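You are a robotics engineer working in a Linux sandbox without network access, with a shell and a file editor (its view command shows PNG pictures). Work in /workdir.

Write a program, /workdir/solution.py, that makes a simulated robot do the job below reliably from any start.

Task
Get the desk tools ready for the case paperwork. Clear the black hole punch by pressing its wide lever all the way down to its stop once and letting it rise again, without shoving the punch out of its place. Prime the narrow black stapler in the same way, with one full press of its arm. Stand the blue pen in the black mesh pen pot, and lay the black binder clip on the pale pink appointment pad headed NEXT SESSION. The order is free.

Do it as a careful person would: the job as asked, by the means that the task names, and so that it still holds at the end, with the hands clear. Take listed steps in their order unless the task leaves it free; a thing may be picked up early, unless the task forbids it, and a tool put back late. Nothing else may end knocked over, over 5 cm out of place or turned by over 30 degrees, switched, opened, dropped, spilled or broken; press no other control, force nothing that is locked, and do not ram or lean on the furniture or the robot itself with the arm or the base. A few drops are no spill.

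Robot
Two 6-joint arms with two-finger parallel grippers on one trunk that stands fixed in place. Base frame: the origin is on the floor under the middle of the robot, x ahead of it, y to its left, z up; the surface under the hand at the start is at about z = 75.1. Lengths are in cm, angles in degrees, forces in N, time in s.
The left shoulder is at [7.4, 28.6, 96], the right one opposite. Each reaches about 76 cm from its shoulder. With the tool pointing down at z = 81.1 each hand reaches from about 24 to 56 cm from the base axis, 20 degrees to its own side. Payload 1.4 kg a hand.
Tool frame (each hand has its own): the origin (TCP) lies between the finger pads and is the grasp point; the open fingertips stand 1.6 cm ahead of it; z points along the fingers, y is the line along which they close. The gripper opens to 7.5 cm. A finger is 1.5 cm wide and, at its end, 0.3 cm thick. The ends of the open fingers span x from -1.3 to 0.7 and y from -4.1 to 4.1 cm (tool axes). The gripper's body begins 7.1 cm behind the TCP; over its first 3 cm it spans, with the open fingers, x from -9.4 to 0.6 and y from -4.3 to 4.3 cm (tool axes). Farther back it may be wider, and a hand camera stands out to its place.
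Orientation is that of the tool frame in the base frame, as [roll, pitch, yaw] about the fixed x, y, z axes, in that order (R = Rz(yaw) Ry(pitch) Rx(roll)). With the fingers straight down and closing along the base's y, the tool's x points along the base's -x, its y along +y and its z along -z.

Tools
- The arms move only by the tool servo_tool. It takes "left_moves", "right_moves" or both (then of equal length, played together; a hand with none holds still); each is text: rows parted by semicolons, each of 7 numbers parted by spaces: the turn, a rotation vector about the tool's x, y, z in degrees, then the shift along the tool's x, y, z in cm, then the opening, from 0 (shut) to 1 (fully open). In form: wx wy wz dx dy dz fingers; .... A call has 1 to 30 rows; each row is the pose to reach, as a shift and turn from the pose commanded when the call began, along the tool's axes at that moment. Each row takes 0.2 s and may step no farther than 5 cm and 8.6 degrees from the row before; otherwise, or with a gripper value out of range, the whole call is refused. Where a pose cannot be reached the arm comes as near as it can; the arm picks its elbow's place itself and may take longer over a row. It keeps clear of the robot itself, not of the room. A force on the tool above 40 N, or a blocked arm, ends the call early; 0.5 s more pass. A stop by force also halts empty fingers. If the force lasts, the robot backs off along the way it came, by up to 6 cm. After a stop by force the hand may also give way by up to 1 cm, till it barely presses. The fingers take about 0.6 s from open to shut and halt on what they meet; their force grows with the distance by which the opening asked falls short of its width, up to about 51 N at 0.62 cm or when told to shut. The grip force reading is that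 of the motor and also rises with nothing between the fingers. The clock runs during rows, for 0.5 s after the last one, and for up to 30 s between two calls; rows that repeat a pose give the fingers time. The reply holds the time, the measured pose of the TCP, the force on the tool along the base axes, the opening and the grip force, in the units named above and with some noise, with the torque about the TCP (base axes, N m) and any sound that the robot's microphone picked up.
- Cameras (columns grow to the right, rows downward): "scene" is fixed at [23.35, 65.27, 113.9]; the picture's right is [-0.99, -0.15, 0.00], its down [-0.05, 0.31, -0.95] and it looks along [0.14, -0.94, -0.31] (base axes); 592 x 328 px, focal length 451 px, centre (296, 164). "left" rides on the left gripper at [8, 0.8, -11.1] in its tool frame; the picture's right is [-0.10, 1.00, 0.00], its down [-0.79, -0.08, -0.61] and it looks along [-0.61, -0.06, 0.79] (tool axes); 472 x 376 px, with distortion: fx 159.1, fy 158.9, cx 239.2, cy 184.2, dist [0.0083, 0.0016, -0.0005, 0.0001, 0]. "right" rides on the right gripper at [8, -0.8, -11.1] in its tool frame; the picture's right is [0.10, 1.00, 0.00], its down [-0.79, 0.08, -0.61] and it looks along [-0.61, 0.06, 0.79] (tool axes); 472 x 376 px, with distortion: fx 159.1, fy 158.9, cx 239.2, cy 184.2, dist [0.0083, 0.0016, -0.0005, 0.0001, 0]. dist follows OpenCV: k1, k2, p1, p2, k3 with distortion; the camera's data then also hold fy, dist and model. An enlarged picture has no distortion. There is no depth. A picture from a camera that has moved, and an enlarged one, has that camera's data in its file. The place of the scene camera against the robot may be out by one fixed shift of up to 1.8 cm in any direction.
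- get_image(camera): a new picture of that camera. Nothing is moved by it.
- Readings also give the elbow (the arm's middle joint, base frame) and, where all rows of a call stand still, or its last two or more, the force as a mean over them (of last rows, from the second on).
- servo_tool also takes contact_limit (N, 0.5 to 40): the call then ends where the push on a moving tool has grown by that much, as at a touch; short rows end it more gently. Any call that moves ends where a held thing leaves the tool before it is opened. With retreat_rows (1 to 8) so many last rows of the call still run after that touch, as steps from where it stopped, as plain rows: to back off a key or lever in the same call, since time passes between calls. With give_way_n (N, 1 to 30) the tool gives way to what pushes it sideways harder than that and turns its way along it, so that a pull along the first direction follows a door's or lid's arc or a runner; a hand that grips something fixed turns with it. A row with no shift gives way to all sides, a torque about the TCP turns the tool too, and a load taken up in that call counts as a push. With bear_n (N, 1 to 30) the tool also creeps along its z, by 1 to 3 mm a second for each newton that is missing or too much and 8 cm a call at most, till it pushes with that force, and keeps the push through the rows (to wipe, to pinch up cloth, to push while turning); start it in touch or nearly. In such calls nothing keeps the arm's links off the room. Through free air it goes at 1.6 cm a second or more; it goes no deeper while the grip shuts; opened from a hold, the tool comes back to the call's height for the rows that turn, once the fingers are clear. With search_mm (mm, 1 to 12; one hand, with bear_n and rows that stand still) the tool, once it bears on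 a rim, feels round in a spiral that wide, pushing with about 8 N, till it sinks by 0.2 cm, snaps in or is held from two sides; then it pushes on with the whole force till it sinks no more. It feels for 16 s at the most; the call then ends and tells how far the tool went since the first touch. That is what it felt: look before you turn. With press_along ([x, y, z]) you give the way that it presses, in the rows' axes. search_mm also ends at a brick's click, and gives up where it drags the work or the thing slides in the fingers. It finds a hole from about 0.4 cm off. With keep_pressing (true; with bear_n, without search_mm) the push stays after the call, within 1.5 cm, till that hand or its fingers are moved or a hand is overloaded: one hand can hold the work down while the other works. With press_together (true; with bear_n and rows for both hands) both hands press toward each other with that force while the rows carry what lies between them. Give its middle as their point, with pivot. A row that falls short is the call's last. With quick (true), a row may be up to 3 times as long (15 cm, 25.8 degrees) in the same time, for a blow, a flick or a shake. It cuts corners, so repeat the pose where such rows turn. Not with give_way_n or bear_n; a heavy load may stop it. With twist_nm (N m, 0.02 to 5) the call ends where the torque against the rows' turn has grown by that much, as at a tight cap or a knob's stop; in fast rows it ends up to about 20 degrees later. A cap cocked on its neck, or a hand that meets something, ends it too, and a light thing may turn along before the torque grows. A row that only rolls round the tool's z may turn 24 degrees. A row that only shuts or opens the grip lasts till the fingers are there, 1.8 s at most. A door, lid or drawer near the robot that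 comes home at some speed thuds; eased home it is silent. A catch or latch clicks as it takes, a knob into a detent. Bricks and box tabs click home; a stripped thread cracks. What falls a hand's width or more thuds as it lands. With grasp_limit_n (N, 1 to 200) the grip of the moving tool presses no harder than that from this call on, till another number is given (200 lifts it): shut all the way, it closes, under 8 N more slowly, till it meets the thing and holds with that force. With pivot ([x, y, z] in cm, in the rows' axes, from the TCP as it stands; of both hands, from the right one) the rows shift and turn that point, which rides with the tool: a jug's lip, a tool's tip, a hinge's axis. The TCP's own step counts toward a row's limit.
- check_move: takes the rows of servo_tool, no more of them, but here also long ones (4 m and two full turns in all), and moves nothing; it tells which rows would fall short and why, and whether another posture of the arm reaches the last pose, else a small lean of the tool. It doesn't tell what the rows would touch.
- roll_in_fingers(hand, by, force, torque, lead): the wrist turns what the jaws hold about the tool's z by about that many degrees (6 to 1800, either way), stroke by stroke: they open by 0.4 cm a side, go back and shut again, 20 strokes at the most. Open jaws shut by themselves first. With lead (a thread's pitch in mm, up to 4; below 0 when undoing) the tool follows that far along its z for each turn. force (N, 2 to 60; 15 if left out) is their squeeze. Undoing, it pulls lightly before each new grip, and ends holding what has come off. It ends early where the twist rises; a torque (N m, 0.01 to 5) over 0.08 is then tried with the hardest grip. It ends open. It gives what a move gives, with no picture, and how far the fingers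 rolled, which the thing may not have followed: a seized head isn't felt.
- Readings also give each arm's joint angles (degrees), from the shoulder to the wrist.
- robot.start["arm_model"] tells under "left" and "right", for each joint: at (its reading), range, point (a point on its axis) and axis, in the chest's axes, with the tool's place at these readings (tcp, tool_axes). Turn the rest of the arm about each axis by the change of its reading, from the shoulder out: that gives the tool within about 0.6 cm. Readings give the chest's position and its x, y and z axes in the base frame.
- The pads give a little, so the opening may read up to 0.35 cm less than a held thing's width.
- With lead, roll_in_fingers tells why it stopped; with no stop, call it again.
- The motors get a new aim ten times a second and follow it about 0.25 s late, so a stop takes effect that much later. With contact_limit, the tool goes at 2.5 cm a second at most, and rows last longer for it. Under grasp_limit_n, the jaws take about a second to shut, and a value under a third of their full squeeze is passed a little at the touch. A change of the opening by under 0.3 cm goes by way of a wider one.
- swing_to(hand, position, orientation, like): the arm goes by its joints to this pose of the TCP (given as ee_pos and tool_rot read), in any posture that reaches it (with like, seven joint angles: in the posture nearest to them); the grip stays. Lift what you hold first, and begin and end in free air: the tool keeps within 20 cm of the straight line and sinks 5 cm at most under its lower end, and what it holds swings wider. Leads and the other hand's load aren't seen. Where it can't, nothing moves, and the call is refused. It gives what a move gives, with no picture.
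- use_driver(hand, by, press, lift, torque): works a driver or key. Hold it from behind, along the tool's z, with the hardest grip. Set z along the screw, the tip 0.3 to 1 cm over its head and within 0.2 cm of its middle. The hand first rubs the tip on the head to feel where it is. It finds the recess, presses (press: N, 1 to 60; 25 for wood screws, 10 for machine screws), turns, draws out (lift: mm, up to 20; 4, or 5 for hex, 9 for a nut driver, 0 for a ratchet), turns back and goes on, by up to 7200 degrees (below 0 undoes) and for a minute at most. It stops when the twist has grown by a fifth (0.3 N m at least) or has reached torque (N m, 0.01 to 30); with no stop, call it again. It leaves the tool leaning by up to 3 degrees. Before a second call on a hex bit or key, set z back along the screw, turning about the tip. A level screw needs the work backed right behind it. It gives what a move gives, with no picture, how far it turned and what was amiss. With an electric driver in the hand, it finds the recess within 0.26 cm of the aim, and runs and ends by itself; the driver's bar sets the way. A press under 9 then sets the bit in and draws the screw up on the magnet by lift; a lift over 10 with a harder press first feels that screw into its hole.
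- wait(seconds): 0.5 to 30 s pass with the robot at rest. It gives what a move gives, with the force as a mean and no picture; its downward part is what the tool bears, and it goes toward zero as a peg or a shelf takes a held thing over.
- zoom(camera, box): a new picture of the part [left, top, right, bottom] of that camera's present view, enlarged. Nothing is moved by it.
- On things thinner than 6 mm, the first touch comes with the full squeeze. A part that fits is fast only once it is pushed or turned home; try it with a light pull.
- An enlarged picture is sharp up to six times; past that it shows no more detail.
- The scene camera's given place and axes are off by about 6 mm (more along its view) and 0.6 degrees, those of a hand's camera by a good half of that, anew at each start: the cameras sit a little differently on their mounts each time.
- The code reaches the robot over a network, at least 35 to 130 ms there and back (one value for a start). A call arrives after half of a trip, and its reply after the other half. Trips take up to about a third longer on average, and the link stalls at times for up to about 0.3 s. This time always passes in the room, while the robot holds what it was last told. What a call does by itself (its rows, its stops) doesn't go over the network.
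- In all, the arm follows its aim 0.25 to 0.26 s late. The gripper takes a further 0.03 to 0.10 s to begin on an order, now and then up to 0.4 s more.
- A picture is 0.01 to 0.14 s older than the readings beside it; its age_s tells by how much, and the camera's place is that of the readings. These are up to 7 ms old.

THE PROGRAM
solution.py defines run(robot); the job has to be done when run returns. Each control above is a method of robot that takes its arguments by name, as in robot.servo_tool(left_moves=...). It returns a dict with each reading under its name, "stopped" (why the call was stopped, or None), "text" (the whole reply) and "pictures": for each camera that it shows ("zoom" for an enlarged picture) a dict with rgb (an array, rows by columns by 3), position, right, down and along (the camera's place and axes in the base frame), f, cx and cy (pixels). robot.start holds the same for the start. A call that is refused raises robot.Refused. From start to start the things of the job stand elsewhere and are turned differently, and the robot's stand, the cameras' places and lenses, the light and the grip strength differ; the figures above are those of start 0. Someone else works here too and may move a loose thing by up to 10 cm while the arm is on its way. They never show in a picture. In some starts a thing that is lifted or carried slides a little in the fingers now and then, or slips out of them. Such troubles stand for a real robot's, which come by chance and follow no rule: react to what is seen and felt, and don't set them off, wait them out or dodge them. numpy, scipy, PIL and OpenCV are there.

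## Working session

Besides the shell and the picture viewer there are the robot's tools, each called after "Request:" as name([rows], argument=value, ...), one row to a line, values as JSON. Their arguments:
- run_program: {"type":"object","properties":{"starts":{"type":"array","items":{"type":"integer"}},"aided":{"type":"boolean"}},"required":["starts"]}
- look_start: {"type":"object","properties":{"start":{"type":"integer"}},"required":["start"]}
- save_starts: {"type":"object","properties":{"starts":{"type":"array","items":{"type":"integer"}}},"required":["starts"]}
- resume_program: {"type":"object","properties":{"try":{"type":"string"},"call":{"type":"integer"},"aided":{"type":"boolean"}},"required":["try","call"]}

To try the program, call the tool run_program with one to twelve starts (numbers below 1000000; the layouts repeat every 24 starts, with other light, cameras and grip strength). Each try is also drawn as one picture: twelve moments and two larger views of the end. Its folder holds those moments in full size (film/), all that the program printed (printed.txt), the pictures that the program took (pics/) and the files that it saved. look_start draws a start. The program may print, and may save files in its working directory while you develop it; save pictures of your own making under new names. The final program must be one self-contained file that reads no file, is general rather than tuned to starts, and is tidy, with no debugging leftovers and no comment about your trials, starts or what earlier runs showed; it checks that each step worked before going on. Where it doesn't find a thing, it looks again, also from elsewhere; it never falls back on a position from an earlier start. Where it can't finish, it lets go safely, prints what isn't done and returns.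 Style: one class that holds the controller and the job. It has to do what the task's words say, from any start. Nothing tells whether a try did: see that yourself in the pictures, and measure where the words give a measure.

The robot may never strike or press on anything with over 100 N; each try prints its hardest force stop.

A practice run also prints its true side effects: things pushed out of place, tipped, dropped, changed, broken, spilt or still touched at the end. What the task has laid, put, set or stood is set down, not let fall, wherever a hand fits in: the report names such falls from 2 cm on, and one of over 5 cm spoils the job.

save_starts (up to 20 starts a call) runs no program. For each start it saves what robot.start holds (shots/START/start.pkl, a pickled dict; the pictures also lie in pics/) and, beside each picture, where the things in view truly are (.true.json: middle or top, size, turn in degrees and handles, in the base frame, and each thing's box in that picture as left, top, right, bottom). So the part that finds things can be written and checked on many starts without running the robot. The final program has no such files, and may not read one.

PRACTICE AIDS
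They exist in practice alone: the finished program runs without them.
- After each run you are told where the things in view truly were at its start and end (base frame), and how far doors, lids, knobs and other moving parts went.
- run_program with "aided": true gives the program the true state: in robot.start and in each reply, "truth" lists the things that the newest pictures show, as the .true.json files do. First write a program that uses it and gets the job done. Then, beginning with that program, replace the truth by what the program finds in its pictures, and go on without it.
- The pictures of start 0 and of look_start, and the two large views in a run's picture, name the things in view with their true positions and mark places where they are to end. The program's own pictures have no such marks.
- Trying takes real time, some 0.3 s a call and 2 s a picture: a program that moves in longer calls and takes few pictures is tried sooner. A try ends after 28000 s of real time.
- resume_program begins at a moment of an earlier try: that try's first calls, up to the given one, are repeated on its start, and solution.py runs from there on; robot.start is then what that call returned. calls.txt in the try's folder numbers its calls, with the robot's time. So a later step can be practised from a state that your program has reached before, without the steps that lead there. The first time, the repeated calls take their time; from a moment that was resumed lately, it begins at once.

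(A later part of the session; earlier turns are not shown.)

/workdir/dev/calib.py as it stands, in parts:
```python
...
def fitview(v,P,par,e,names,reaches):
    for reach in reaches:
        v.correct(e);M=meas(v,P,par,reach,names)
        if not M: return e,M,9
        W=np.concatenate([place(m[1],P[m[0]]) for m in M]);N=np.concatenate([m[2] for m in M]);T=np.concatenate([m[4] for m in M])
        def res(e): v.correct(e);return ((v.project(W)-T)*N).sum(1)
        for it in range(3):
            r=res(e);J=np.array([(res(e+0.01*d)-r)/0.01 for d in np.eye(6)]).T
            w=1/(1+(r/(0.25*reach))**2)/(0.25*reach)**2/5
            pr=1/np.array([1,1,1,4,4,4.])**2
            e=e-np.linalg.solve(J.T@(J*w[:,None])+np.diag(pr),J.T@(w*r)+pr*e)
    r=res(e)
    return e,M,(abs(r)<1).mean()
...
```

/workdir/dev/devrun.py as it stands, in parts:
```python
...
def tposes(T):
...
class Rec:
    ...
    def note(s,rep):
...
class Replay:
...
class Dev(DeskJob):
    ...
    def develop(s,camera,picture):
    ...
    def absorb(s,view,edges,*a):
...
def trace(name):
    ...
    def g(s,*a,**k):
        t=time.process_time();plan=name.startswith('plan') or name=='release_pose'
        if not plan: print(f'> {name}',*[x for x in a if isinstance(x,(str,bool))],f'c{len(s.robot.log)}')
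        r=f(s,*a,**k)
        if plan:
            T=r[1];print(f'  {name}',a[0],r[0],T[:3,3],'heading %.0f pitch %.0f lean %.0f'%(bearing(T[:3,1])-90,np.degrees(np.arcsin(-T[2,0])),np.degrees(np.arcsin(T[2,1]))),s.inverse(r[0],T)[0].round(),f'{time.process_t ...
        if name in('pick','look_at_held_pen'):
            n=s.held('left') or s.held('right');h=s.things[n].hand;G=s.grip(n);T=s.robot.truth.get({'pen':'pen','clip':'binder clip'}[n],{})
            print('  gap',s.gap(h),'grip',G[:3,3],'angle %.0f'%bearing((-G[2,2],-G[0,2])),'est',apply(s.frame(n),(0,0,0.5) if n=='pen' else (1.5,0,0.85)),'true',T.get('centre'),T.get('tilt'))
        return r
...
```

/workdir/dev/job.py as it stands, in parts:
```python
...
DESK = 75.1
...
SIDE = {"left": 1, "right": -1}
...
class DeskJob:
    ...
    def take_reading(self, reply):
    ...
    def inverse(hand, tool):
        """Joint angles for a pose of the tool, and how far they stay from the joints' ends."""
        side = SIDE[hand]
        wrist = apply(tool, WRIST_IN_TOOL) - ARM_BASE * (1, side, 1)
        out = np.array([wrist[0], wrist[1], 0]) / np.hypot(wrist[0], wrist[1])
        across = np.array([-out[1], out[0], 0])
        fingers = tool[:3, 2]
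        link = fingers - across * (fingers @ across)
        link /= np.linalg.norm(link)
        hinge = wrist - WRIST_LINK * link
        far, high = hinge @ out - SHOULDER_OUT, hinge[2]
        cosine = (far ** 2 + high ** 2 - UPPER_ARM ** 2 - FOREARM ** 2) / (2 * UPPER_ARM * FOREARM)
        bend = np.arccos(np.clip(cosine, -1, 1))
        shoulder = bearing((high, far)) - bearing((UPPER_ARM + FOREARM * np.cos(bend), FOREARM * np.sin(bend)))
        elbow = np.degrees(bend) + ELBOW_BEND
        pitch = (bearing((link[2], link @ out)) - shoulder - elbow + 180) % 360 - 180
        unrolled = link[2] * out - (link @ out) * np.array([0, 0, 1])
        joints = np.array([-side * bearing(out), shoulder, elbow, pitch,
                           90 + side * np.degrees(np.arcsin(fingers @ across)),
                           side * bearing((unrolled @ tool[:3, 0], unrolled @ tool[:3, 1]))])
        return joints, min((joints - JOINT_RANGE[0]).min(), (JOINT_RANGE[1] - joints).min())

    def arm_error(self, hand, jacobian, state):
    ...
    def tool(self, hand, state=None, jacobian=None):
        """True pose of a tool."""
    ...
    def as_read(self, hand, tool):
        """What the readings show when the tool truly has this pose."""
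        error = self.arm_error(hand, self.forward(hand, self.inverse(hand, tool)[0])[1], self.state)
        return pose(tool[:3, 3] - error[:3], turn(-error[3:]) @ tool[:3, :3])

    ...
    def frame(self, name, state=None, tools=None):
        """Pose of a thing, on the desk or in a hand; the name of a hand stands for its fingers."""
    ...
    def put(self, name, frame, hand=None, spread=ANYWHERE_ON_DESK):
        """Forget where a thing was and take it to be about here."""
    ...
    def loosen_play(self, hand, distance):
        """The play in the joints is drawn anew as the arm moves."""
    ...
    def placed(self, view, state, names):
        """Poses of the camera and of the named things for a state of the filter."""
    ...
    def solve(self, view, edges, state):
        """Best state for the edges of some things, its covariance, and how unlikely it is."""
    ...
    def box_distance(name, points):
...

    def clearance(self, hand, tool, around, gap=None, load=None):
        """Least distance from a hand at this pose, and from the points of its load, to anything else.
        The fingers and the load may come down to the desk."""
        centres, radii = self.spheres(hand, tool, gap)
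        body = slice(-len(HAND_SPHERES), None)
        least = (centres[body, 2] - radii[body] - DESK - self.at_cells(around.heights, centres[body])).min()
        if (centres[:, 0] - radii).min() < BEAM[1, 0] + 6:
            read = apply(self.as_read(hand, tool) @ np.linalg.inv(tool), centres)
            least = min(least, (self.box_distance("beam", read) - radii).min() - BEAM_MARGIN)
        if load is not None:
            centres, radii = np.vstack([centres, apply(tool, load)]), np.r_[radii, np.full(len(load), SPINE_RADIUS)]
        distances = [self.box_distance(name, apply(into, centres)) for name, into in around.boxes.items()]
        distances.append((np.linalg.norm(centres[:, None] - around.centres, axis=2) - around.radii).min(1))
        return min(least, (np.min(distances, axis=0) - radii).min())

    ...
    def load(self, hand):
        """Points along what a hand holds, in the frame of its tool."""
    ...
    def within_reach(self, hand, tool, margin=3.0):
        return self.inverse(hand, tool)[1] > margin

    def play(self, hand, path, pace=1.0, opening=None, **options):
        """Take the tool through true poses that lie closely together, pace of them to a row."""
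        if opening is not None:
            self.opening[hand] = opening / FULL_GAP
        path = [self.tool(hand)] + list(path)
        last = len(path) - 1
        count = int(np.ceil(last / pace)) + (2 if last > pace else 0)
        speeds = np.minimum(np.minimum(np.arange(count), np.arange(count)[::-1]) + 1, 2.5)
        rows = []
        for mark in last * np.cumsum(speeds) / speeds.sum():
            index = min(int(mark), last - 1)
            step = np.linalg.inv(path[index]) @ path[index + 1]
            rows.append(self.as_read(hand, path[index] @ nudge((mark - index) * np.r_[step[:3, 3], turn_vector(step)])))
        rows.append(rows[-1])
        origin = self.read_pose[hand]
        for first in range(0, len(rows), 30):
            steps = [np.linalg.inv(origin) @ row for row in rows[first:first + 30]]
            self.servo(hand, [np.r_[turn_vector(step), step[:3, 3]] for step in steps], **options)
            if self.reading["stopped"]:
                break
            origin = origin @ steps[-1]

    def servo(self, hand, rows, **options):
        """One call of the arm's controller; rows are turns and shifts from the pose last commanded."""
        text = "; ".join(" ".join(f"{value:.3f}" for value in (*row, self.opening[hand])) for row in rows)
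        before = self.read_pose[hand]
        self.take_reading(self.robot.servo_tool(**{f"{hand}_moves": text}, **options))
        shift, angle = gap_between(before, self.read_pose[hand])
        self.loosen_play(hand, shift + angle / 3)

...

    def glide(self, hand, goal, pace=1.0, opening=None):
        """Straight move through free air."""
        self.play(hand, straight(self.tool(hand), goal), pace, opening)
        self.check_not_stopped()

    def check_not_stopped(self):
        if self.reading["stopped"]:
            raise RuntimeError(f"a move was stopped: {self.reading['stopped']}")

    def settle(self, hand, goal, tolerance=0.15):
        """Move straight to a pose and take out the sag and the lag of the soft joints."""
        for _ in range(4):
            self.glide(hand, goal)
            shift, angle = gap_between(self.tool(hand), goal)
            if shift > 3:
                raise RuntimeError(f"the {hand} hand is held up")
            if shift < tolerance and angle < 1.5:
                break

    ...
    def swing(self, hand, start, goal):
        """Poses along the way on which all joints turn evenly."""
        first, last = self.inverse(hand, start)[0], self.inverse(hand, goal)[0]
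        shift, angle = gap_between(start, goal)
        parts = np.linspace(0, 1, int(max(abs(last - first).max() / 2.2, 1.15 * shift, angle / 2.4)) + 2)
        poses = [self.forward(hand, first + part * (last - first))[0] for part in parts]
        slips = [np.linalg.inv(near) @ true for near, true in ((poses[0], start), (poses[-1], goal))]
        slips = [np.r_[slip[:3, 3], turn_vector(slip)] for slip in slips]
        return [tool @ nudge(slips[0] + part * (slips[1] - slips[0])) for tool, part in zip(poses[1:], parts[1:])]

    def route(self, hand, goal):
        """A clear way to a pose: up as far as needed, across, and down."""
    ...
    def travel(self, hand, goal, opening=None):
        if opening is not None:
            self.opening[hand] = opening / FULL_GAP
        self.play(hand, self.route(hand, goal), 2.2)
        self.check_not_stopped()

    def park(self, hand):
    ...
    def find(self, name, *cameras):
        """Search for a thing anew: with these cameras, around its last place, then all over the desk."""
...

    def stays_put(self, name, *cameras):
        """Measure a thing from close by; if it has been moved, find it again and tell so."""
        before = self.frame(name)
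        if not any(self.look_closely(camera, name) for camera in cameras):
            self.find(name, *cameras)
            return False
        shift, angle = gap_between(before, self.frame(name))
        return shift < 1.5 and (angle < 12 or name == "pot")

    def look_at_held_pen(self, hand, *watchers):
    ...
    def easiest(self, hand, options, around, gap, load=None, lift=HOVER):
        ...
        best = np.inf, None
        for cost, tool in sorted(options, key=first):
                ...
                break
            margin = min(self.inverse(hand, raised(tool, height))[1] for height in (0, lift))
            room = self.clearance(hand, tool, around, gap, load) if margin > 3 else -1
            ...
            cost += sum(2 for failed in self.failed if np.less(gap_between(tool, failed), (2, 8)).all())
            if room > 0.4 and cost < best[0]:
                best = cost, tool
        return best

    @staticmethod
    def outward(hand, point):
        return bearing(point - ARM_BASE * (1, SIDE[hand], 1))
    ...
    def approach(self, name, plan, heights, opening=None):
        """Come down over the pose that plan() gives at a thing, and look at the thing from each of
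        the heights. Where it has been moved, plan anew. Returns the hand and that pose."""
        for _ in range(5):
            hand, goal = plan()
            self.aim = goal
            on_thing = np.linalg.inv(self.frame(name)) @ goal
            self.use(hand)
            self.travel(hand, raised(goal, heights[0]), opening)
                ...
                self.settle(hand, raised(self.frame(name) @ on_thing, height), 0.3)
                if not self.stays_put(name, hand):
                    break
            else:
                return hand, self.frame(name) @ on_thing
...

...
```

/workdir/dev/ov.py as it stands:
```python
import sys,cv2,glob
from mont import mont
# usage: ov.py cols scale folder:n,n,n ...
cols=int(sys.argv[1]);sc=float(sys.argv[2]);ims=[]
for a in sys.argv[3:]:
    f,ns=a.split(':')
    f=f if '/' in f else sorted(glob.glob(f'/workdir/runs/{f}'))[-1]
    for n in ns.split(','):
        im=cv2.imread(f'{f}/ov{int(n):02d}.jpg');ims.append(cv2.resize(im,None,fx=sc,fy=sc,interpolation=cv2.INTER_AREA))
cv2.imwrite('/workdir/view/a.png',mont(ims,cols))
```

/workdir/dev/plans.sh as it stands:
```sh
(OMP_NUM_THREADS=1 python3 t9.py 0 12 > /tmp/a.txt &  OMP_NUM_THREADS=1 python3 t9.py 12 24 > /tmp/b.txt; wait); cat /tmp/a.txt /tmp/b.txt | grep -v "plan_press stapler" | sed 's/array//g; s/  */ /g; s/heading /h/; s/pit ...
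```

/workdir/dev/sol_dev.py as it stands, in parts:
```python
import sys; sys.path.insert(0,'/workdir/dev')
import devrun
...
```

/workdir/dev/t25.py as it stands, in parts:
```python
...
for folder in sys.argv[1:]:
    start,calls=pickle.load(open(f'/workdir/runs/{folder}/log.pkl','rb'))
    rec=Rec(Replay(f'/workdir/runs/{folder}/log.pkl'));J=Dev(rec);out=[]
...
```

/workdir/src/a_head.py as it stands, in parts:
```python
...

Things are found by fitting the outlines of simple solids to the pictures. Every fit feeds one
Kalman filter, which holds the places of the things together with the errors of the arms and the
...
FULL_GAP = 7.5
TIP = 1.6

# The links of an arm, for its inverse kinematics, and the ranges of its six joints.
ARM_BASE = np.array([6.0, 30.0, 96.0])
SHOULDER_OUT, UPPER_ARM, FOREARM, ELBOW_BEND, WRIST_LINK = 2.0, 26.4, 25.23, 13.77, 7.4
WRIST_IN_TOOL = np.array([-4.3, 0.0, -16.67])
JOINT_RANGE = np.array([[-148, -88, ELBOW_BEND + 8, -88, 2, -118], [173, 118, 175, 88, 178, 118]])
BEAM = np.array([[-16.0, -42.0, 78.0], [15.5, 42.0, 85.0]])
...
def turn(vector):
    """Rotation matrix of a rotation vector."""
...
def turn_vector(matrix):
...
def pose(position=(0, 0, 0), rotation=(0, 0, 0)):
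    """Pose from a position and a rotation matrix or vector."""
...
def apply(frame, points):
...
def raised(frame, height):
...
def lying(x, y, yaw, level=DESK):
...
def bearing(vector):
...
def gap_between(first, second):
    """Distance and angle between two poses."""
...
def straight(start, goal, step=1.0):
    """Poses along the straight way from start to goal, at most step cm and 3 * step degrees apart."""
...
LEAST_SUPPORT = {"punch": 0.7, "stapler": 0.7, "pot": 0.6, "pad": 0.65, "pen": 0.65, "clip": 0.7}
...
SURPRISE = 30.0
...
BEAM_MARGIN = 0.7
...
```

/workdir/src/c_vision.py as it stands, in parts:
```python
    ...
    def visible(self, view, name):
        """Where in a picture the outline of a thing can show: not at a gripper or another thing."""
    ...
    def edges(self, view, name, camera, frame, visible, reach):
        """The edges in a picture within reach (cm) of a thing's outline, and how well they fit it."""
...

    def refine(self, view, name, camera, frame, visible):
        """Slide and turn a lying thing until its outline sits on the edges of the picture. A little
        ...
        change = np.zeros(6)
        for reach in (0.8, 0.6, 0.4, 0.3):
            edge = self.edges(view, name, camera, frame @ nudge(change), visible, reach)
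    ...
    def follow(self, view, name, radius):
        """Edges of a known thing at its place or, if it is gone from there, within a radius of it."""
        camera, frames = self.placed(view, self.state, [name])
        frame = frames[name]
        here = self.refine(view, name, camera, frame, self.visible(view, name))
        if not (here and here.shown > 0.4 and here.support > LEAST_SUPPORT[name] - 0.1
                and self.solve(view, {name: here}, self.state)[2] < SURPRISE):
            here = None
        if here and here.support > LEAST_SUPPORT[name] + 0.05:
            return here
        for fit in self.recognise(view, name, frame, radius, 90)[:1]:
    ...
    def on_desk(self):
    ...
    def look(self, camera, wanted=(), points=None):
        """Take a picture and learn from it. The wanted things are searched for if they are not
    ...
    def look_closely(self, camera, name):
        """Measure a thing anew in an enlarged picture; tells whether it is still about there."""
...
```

```bash
cd /workdir && cat > dev/sub.py <<'EOF'
def sub(f,old,new,count=1):
    p='/workdir/src/'+f;s=open(p).read()
    assert s.count(old)>=1,('missing',f,old[:60])
    assert count!=1 or s.count(old)==1,('many',f,old[:60])
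    open(p,'w').write(s.replace(old,new))
EOF
cat > /tmp/e1.py <<'EOF'
import sys;sys.path.insert(0,'/workdir/dev')
from sub import sub
# 1 elbow
sub('a_head.py','JOINT_RANGE = np.array([[-148, -88, ELBOW_BEND + 8, -88, 2, -118]','JOINT_RANGE = np.array([[-148, -88, 34, -88, 2, -118]')
sub('a_head.py','# The links of an arm, for its inverse kinematics, and the ranges of its six joints.','# The links of an arm, for its inverse kinematics, and the ranges of its six joints. The elbow\n# is kept from stretching, where the force read from the motors means nothing.')
sub('b_core.py','"""Joint angles for a pose of the tool, and how far they stay from the joints\' ends."""','"""Joint angles for a pose of the tool."""')
sub('b_core.py','''        joints = np.array([-side * bearing(out), shoulder, elbow, pitch,
                           90 + side * np.degrees(np.arcsin(fingers @ across)),
                           side * bearing((unrolled @ tool[:3, 0], unrolled @ tool[:3, 1]))])
        return joints, min((joints - JOINT_RANGE[0]).min(), (JOINT_RANGE[1] - joints).min())
''','''        return np.array([-side * bearing(out), shoulder, elbow, pitch,
                         90 + side * np.degrees(np.arcsin(fingers @ across)),
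                         side * bearing((unrolled @ tool[:3, 0], unrolled @ tool[:3, 1]))])

    def joint_margin(self, hand, tool):
        """How far the joints stay from the ends of their ranges when the tool truly has this pose."""
        offsets = self.state[self.slot["arm", hand]]
        joints = self.inverse(hand, pose(-offsets[6:]) @ tool) - offsets[:6]
        return min((joints - JOINT_RANGE[0]).min(), (JOINT_RANGE[1] - joints).min())
''')
sub('b_core.py','self.inverse(hand, tool)[0])[1], self.state)','self.inverse(hand, tool))[1], self.state)')
sub('d_motion.py','return self.inverse(hand, tool)[1] > margin','return self.joint_margin(hand, tool) > margin')
sub('d_motion.py','first, last = self.inverse(hand, start)[0], self.inverse(hand, goal)[0]','first, last = self.inverse(hand, start), self.inverse(hand, goal)')
sub('e_job.py','margin = min(self.inverse(hand, raised(tool, height))[1] for height in (0, lift))','margin = min(self.joint_margin(hand, raised(tool, height)) for height in (0, lift))')
# 2 play
sub('d_motion.py','''            if self.reading["stopped"]:
                break
            origin = origin @ steps[-1]
''','''            origin = origin @ steps[-1]
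            if self.reading["stopped"] or gap_between(self.read_pose[hand], origin)[0] > 3:
                raise RuntimeError(f"the {hand} hand is held up ({self.reading['stopped'] or 'short of its aim'})")
''')
sub('d_motion.py','''        self.play(hand, straight(self.tool(hand), goal), pace, opening)
        self.check_not_stopped()

    def check_not_stopped(self):
        if self.reading["stopped"]:
            raise RuntimeError(f"a move was stopped: {self.reading['stopped']}")
''','''        self.play(hand, straight(self.tool(hand), goal), pace)
''')
sub('d_motion.py','def glide(self, hand, goal, pace=1.0, opening=None):','def glide(self, hand, goal, pace=1.0):')
sub('d_motion.py','''    def play(self, hand, path, pace=1.0, opening=None, **options):
        """Take the tool through true poses that lie closely together, pace of them to a row."""
        if opening is not None:
            self.opening[hand] = opening / FULL_GAP
''','''    def play(self, hand, path, pace):
        """Take the tool through true poses that lie closely together, pace of them to a row."""
''')
sub('d_motion.py','''        for first in range(0, len(rows), 30):
            steps = [np.linalg.inv(origin) @ row for row in rows[first:first + 30]]
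            self.servo(hand, [np.r_[turn_vector(step), step[:3, 3]] for step in steps], **options)
''','''        for begin in range(0, len(rows), 30):
            steps = [np.linalg.inv(origin) @ row for row in rows[begin:begin + 30]]
            self.servo(hand, [np.r_[turn_vector(step), step[:3, 3]] for step in steps])
''')
sub('d_motion.py','''            if shift > 3:
                raise RuntimeError(f"the {hand} hand is held up")
''','')
sub('d_motion.py','''        self.play(hand, self.route(hand, goal), 2.2)
        self.check_not_stopped()
''','''        self.play(hand, self.route(hand, goal), 2.2)
''')
# 3 beam sight
sub('d_motion.py','''        if (centres[:, 0] - radii).min() < BEAM[1, 0] + 6:
            read = apply(self.as_read(hand, tool) @ np.linalg.inv(tool), centres)
            least = min(least, (self.box_distance("beam", read) - radii).min() - BEAM_MARGIN)
''','''        least = min(least, self.beam_clearance(hand, tool, centres, radii))
''')
sub('d_motion.py','''    def clearance(self, hand, tool, around, gap=None, load=None):''','''    def beam_clearance(self, hand, tool, centres, radii):
        """Least distance from spheres that go with a tool to the beam which carries the arms."""
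        if (centres[:, 0] - radii).min() > BEAM[1, 0] + 6:
            return np.inf
        read = apply(self.as_read(hand, tool) @ np.linalg.inv(tool), centres)
        return (self.box_distance("beam", read) - radii).min() - BEAM_MARGIN

    def clearance(self, hand, tool, around, gap=None, load=None):''')
sub('e_job.py','''            if room > 0.4 and cost < best[0]:
                best = cost, tool
        return best
''','''            if room > 0.4 and cost < best[0]:
                sight = apply(tool, np.linspace(self.mount[hand][:3, 3], (0, 0, TIP), 12))
                cost += 1.5 * max(0, 1 - self.beam_clearance(hand, tool, sight, 0))
                best = min(best, (cost, tool), key=first)
        return best
''')
sub('e_job.py','''    def stays_put(self, name, *cameras):
        """Measure a thing from close by; if it has been moved, find it again and tell so."""
        before = self.frame(name)
        if not any(self.look_closely(camera, name) for camera in cameras):
            self.find(name, *cameras)
            return False
        shift, angle = gap_between(before, self.frame(name))
        return shift < 1.5 and (angle < 12 or name == "pot")
''','''    def still_at(self, name, place):
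        shift, angle = gap_between(place, self.frame(name))
        return shift < 1.5 and (angle < 12 or name == "pot")

    def stays_put(self, name, *cameras, hidden=False):
        """Measure a thing from close by. If it is not seen, nor known to be hidden from there, find
        it again. Tells whether the hands may go on as planned."""
        place = self.frame(name)
        if not any(self.look_closely(camera, name) for camera in cameras) and not hidden:
            self.find(name, *cameras)
            return False
        return self.still_at(name, place)
''')
sub('f_steps.py','''        the heights. Where it has been moved, plan anew. Returns the hand and that pose."""
        for _ in range(5):
            hand, goal = plan()
            self.aim = goal
            on_thing = np.linalg.inv(self.frame(name)) @ goal
''','''        the heights. Where it has been moved, plan anew; where it is lost from sight, but found in
        its place from elsewhere, do without that look. Returns the hand and that pose."""
        hidden = False
        for _ in range(5):
            hand, goal = plan()
            self.aim, place = goal, self.frame(name)
            on_thing = np.linalg.inv(place) @ goal
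''')
sub('f_steps.py','''                if not self.stays_put(name, hand):
                    break
            else:''','''                if not self.stays_put(name, hand, hidden=hidden):
                    hidden = self.still_at(name, place)
                    break
            else:''')
# 4 narrow refine
sub('c_vision.py','def refine(self, view, name, camera, frame, visible):','def refine(self, view, name, camera, frame, visible, reaches=(0.8, 0.6, 0.4, 0.3)):')
sub('c_vision.py','for reach in (0.8, 0.6, 0.4, 0.3):','for reach in reaches:')
sub('c_vision.py','''        frame = frames[name]
        here = self.refine(view, name, camera, frame, self.visible(view, name))
        if not (here and here.shown > 0.4 and here.support > LEAST_SUPPORT[name] - 0.1
                and self.solve(view, {name: here}, self.state)[2] < SURPRISE):
            here = None
        if here and here.support > LEAST_SUPPORT[name] + 0.05:
''','''        frame, visible = frames[name], self.visible(view, name)
        fits = [self.refine(view, name, camera, frame, visible, *reaches) for reaches in ((), [(0.35, 0.3, 0.3)])]
        fits = sorted((fit for fit in fits if fit and fit.shown > 0.4 and fit.support > LEAST_SUPPORT[name] - 0.1),
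                      key=lambda fit: -fit.support)
        here = next((fit for fit in fits if self.solve(view, {name: fit}, self.state)[2] < SURPRISE), None)
        if here and here.support > LEAST_SUPPORT[name] + 0.05:
''')
EOF
python3 /tmp/e1.py && sed -i 's/s.inverse(r\[0\],T)\[0\].round()/s.inverse(r[0],T).round()/' dev/devrun.py && bash dev/build.sh && cd dev && grep -n "inverse(" job.py && ls /workdir/shots | head -3 && cat t9.py | head -5; python3 -c "
import summ" 2>&1 | tail -1; ls /workdir/shots/*.py /workdir/*.py 2>/dev/null
```

```text
293:    def inverse(hand, tool):
317:        joints = self.inverse(hand, pose(-offsets[6:]) @ tool) - offsets[:6]
335:        error = self.arm_error(hand, self.forward(hand, self.inverse(hand, tool))[1], self.state)
925:        first, last = self.inverse(hand, start), self.inverse(hand, goal)
0
1
10
# offline planning test on all layouts with true poses
import sys
from devrun import *
from summ import truth
os.chdir('/workdir')
IndexError: list index out of range
/workdir/solution.py
```

```bash
cd /workdir/dev && ls ../shots/0 ../shots/0/pics; python3 - <<'EOF'
s=open('t9.py').read()
s=s.replace("from summ import truth\n","""import json,glob
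def truth(i):
    o={}
    for f in sorted(glob.glob(f'/workdir/shots/{i}/**/*.true.json',recursive=True)):
        d=json.load(open(f))
        for t in (d if isinstance(d,list) else d.get('things',d.get('truth'))): o[t['name']]=t
    return o
""")
open('t9.py','w').write(s)
EOF
time bash plans.sh
```

```text
../shots/0:
pics
start.pkl

../shots/0/pics:
000_left.json
000_left.png
000_left.true.json
000_right.json
000_right.png
000_right.true.json
000_scene.json
000_scene.png
000_scene.true.json

0 right | clip right h42 p-5 l6 0.4s | release 1.4 h10 p10 | pen left h37 p0 l-9 0.3s | release 1.9 h-31 p75
1 right | clip right h33 p-0 l0 0.8s | release 0.0 h0 p-0 | pen left h-138 p-10 l9 0.3s | release 1.2 h-25 p65
2 right | clip right h-50 p-0 l-6 0.3s | release 0.4 h13 p10 | pen right h-268 p5 l-9 0.3s | release 2.2 h36 p80
3 right | clip right h5 p25 l0 0.6s | release 2.1 h16 p45 | pen left h-133 p-15 l0 0.2s | release 0.8 h-25 p60
4 right | clip right h42 p30 l0 0.8s | release 0.4 h20 p40 | pen right h-231 p-9 l-27 0.3s | release 1.7 h36 p70
5 right | clip right h12 p5 l0 0.6s | release 0.0 h6 p5 | pen left h9 p10 l-9 0.1s | release 3.1 h-21 p85
6 right | clip right h-246 p25 l-6 0.8s | release 1.8 h22 p45 | pen left h-257 p-10 l0 0.3s | release 1.2 h-17 p65
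7 right | clip right h62 p30 l0 0.9s | release 0.1 h19 p35 | pen left h84 p-5 l-9 0.3s | release 2.0 h-19 p70
8 right | clip right h17 p5 l0 0.3s | release 0.0 h19 p5 | pen left h86 p-10 l0 0.3s | release 1.6 h-26 p65
9 right | clip right h-268 p20 l0 0.6s | release 2.5 h22 p40 | pen left h30 p18 l-27 2.0s STAGE
10 right | clip right h50 p5 l-12 0.5s | release 0.0 h1 p5 | pen left h45 p-20 l0 0.3s | release 0.5 h-31 p60
11 right | clip right h14 p25 l0 0.6s | release 0.4 h19 p35 | pen left h0 p10 l0 0.1s | release 3.1 h-24 p85
12 right | clip right h-226 p10 l0 0.3s | release 0.1 h21 p15 | pen right h-191 p-10 l-9 0.2s | release 2.7 h37 p75
13 right | clip left h-32 p-0 l0 7.2s STAGE | pen left h-116 p-20 l9 0.2s | release 0.5 h-18 p60
14 right | clip right h-250 p20 l0 0.4s | release 0.4 h17 p30 | pen right h-209 p-5 l0 0.4s | release 1.5 h42 p70
15 left | clip left h-32 p25 l0 1.5s STAGE | pen left h-119 p-20 l0 0.1s | release 0.5 h-19 p60
16 right | clip right h50 p-10 l0 1.9s STAGE | pen left h-268 p-10 l0 0.4s | release 1.6 h-30 p65
17 right | clip right h59 p-5 l6 0.4s | release 0.1 h16 p-0 | pen left h-133 p-20 l0 0.3s | release 0.5 h-15 p60
18 right | clip right h18 p-5 l0 0.5s | release 0.4 h15 p5 | pen left h60 p-5 l-9 0.3s | release 2.0 h-29 p70
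19 right | clip right h-226 p10 l0 0.6s | release 0.9 h12 p20 | pen left h42 p-20 l-9 0.5s | release 1.0 h-37 p60
20 right | clip right h36 p15 l0 0.8s | release 0.1 h14 p20 | pen left h28 p-5 l-9 0.2s | release 1.5 h-24 p70
21 right | clip right h57 p30 l0 1.0s | release 0.1 h15 p35 | pen left h84 p-0 l-18 0.3s | release 2.4 h-23 p75
22 right | clip right h-256 p5 l0 0.4s | release 0.0 h0 p5 | pen left h25 p-0 l-9 0.3s | release 2.4 h-29 p75
23 right | clip right h40 p15 l0 0.8s | release 0.1 h12 p20 | pen left h46 p-5 l-9 0.2s | release 1.5 h-32 p70
real	0m20.945s
user	0m33.390s
sys	0m1.634s
```

```bash
cd /workdir/dev && grep -n "pad" ../runs/013_start85/log.txt | cut -c1-170 | head -70
```

```text
13:  pic11 c14 left f637: pad 0.64 [-0.7 -0.1 -1]
18:  pic15 c21 right f159: punch 0.94 [-0.1 0.4 1] | stapler 0.91 [0.1 0.3 1] | pot 0.90 [-0.2 0.4 0] | pad 1.00 [0.6 0.5 -0] | pen 0.87 [-0.1 0.5 0]
20:  pic17 c25 right f159: punch 1.00 [0.1 0.4 1] | stapler 0.99 [0.2 0.3 1] | pad 1.00 [0.8 0.5 0] | pen 1.00 [0.1 0.5 0] | clip 1.00 [0.0 0.3 0]
29:  pic21 c56 right f367: punch 0.93 [0.1 0.5 0] | pad 0.88 [1.0 0.5 0]
30:  pic22 c59 right f319: punch 0.90 [0.1 0.5 0] | pad 0.71 [1.0 0.5 0]
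32:  pic23 c77 right f363: punch 0.93 [0.2 0.5 -0] | pad 0.86 [1.1 0.5 0]
47:  pic27 c102 right f159: punch 0.99 [0.2 0.6 -0] | pad 0.92 [1.1 0.4 0] | pen 0.88 [0.3 0.6 0]
48:  pic28 c106 left f159: punch 0.97 [0.3 0.4 -0] | stapler 1.00 [0.2 0.2 -0] | pad 1.00 [1.1 0.4 0] | pen 0.99 [0.3 0.6 0]
65:  pic38 c144 right f313: pad 0.99 [0.8 0.4 0]
68:  pic39 c152 right f637: pad 0.97 [2.5 0.8 -1] | clip 0.98 [1.9 1.0 0]
73:  pic42 c162 right f592: pad(x) 0.29 [3.0 0.9 -1] | clip 0.96 [0.2 0.3 3]
78:  pic43 c173 right f274: pad 0.53 [2.9 0.6 1]
81:  pic44 c180 right f317: pad 0.85 [9.2 14.3 48] | clip(x) 0.13 [0.4 0.3 1]
84:Trouble: no hand can take the clip to the pad.
91:Trouble: no hand can take the clip to the pad.
98:Trouble: no hand can take the clip to the pad.
105:Trouble: no hand can take the clip to the pad.
112:Trouble: no hand can take the clip to the pad.
119:Trouble: no hand can take the clip to the pad.
150:Not done: laying the binder clip on the pad.
```

```bash
cd /workdir/dev && python3 ov.py 3 0.6 '../runs/013_start85:38,39,42,43,44,11'
```

```text
(no output)
```

View /workdir/view/a.png

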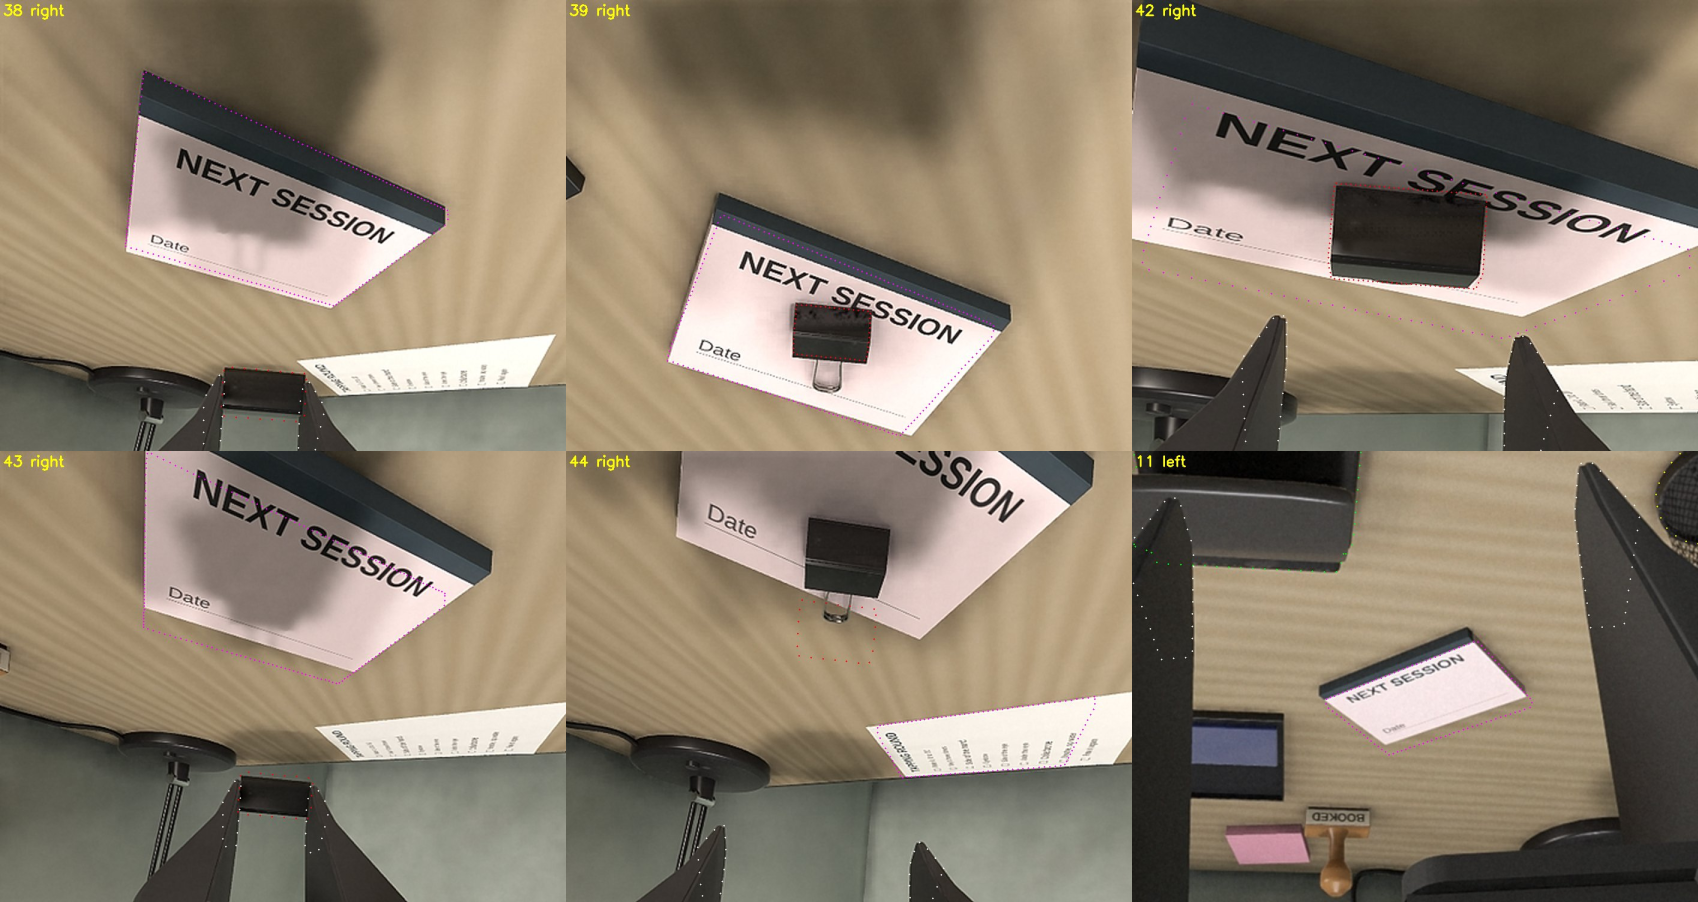

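```bash
cd /workdir/dev && cat > t26.py <<'EOF'
# track all things through recorded pictures; report the pad's support and error against the other things
import sys,devrun,glob
from devrun import *
name=sys.argv[1]
for folder in sys.argv[2:]:
    start,calls=pickle.load(open(f'/workdir/runs/{folder}/log.pkl','rb'))
    rec=Rec(Replay(f'/workdir/runs/{folder}/log.pkl'));J=Dev(rec);out=[];J.verbose=0;J.overlay=lambda *a:None
    last={}
    for i,(n,k,rep) in enumerate(calls):
        rec.note(rep)
        if n=='servo_tool':
            b=dict(J.read_pose);J.take_reading(rep)
            for h in SIDE:
                a,c=gap_between(b[h],J.read_pose[h]);J.loosen_play(h,a+c/3)
            continue
        if i==0: continue
        v=J.develop(k['camera'],list(rep['pictures'].values())[0])
        P=tposes(list(rec.truth.values()))
        for m,t in (('pen','pen'),('clip','binder clip')):
            if t in rec.truth and rec.truth[t]['centre'][2]>77.2: P.pop(m,None);J.things[m].anchor=None
        for m in P:
            if J.things[m].anchor is None or abs(P[m]-last[m])[:2].max()>0.5:
                lev=DESK+(0.9 if m=='clip' and rec.truth['binder clip']['centre'][2]>76.4 else 0)
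                J.put(m,lying(*P[m],lev),spread=(1.5,1.5,0,0,0,5));last[m]=P[m]
        fits={m:J.follow(v,m,3) for m in J.on_desk()}
        seen=J.absorb(v,{m:f for m,f in fits.items() if f})
        cam,fr=J.placed(v,J.state,[name] if J.things[name].anchor is not None else [])
        if not fr: continue
        e=J.edges(v,name,cam,fr[name],J.visible(v,name),0.3)
        if e and e.shown>0.4:
            d=fr[name][:2,3]-P[name][:2]-(J.frame('punch')[:2,3]-P['punch'][:2] if 'punch' in P else 0)
            d=turn((0,0,-P[name][2]))[:2,:2]@d
            out.append(f'{i+1}{k["camera"][0]}{"" if name in seen else "X"}:{e.support:.2f}({d[0]:.1f},{d[1]:.1f})')
    print(folder,' '.join(out))
EOF
cat > par.sh <<'EOF'
#!/bin/bash
# par.sh script name dirs...
s=$1;n=$2;shift;shift
printf '%s\n' "$@" | OMP_NUM_THREADS=1 xargs -P2 -I{} python3 $s $n {}
EOF
chmod +x par.sh; time ./par.sh t26.py pad 013_start85 013_start72 013_start76 013_start83
```

```text
013_start72 12l:0.97(0.1,0.2) 13l:1.00(0.2,0.4) 14l:0.98(0.2,0.4) 19l:0.93(0.2,0.3) 21r:1.00(0.1,0.2) 22r:1.00(0.0,0.2) 24r:0.81(0.2,0.2) 26r:1.00(0.1,0.2) 28r:1.00(0.1,0.2) 34r:0.97(0.1,0.2) 49r:1.00(0.0,0.2) 51r:1.00(0.0,0.2) 70r:1.00(0.0,0.2) 100r:0.99(-0.1,0.1) 109r:1.00(-0.1,0.1) 110r:1.00(-0.1,0.1) 141r:1.00(-0.0,0.1) 154r:1.00(-0.0,0.1) 155r:1.00(0.0,0.1)
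013_start85 12l:0.65(-0.2,-0.9) 13l:0.75(-0.1,-0.7) 14l:0.65(-0.2,-0.8) 21r:1.00(0.0,-0.8) 25r:1.00(0.0,-0.8) 56r:0.88(0.0,-0.8) 59r:0.71(0.0,-0.9) 77r:0.86(0.0,-0.9) 102r:0.82(-0.0,-0.9) 106l:1.00(-0.0,-0.9) 144r:0.98(-0.0,-0.8) 152r:0.71(0.0,-0.9) 153rX:0.16(0.0,-0.9) 159rX:0.70(0.0,-0.9) 162r:0.48(0.0,-0.9) 173r:0.69(0.0,-0.9) 181rX:0.16(0.1,-1.0) 184r:0.77(0.0,-1.0) 185r:0.68(0.0,-1.0) 187r:0.77(0.0,-1.0) 188r:0.70(0.0,-1.0) 190r:0.79(0.0,-1.0) 191r:0.69(0.0,-1.0) 193r:0.78(0.0,-1.0) 194r:0.69(0.0,-1.0) 196r:0.88(0.0,-1.0) 197r:0.69(0.0,-1.0) 216lX:0.44(0.0,-1.0) 222l:0.63(0.0,-1.0) 224s:0.64(-0.0,-1.0) 229r:0.85(-0.0,-1.0) 236lX:0.05(-0.0,-1.0)
013_start76 8l:0.99(-0.0,0.0) 9l:1.00(0.2,0.0) 10l:0.99(0.2,0.0) 12l:0.90(0.3,-0.0) 13l:0.98(0.3,-0.0) 14l:0.97(0.3,-0.0) 16l:1.00(0.3,-0.0) 19rX:0.16(0.4,-0.0) 21r:1.00(0.5,-0.1) 22r:0.97(0.5,-0.1) 24r:0.98(0.4,-0.1) 25r:1.00(0.4,-0.1) 27r:1.00(0.4,-0.0) 47r:1.00(0.4,-0.0) 49r:0.99(0.4,-0.0) 68r:1.00(0.4,0.1) 126r:1.00(0.3,0.2)
013_start83 8l:0.91(-0.4,0.2) 9l:1.00(-0.4,0.1) 13l:0.94(-0.3,0.2) 14l:0.98(-0.3,0.3) 16r:1.00(-0.4,0.3) 17r:1.00(-0.3,0.2) 19r:0.97(-0.1,0.2) 21r:0.97(-0.2,0.2) 23r:1.00(-0.2,0.2) 50r:1.00(-0.3,0.2) 52r:1.00(-0.3,0.2) 68r:1.00(-0.3,0.3) 91r:0.93(-0.4,0.2) 98rX:0.13(-0.4,0.2) 99r:0.90(-0.3,0.2) 137r:1.00(-0.2,0.2) 150r:0.99(-0.2,0.2) 151r:0.98(-0.2,0.2)
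real	0m16.384s
user	0m28.217s
sys	0m0.451s
```

```bash
cd /workdir/dev && python3 - <<'EOF'
import json,glob
for i in range(24):
    o={}
    for f in sorted(glob.glob(f'/workdir/shots/{i}/**/*.true.json',recursive=True)):
        d=json.load(open(f))
        for t in (d if isinstance(d,list) else d.get('things',d.get('truth'))): o[t['name']]=t
    p=[t for n,t in o.items() if 'appointment' in n or n=='pad']
    print(i,[(t['name'],t.get('centre'),t.get('size'),t.get('yaw',t.get('turn'))) for t in p] or list(o))
EOF
python3 ov.py 4 0.45 '../runs/013_start72:10,17,30,33' '../runs/013_start83:11,12,34,35'
```

```text
0 [('appointment pad', [53.5, -21.8, 75.5], [12.7, 9.0, 0.9], -147.0)]
1 [('appointment pad', [47.9, -29.9, 75.5], [12.7, 9.0, 0.9], 180.0)]
2 [('appointment pad', [53.7, -18.6, 75.5], [12.7, 9.0, 0.9], 141.0)]
3 [('appointment pad', [67.8, -12.6, 75.5], [12.7, 9.0, 0.9], -109.0)]
4 [('appointment pad', [62.4, -9.3, 75.5], [12.7, 9.0, 0.9], -68.0)]
5 [('appointment pad', [54.2, -24.8, 75.5], [12.7, 9.0, 0.9], 63.0)]
6 [('appointment pad', [65.3, -6.6, 75.5], [12.7, 9.0, 0.9], -20.0)]
7 [('appointment pad', [62.5, -11.0, 75.5], [12.7, 9.0, 0.9], 120.0)]
8 [('appointment pad', [50.1, -14.4, 75.5], [12.7, 9.0, 0.9], -147.0)]
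9 [('appointment pad', [64.1, -7.0, 75.5], [12.7, 9.0, 0.9], -32.0)]
10 [('appointment pad', [42.6, -29.6, 75.5], [12.7, 9.0, 0.9], -27.0)]
11 [('appointment pad', [62.2, -10.5, 75.5], [12.7, 9.0, 0.9], -125.0)]
12 [('appointment pad', [54.4, -11.6, 75.5], [12.7, 9.0, 0.9], 146.0)]
13 [('appointment pad', [71.5, -15.0, 75.5], [12.7, 9.0, 0.9], 84.0)]
14 [('appointment pad', [59.1, -14.0, 75.5], [12.7, 9.0, 0.9], 39.0)]
15 [('appointment pad', [64.5, -9.9, 75.5], [12.7, 9.0, 0.9], -160.0)]
16 [('appointment pad', [66.2, -18.8, 75.5], [12.7, 9.0, 0.9], -39.0)]
17 [('appointment pad', [45.7, -18.8, 75.5], [12.7, 9.0, 0.9], 120.0)]
18 [('appointment pad', [52.8, -17.5, 75.5], [12.7, 9.0, 0.9], -28.0)]
19 [('appointment pad', [57.8, -18.8, 75.5], [12.7, 9.0, 0.9], -151.0)]
20 [('appointment pad', [55.6, -17.6, 75.5], [12.7, 9.0, 0.9], -28.0)]
21 [('appointment pad', [65.1, -14.3, 75.5], [12.7, 9.0, 0.9], 32.0)]
22 [('appointment pad', [53.0, -30.0, 75.5], [12.7, 9.0, 0.9], 52.0)]
23 [('appointment pad', [60.1, -18.8, 75.5], [12.7, 9.0, 0.9], -113.0)]
```

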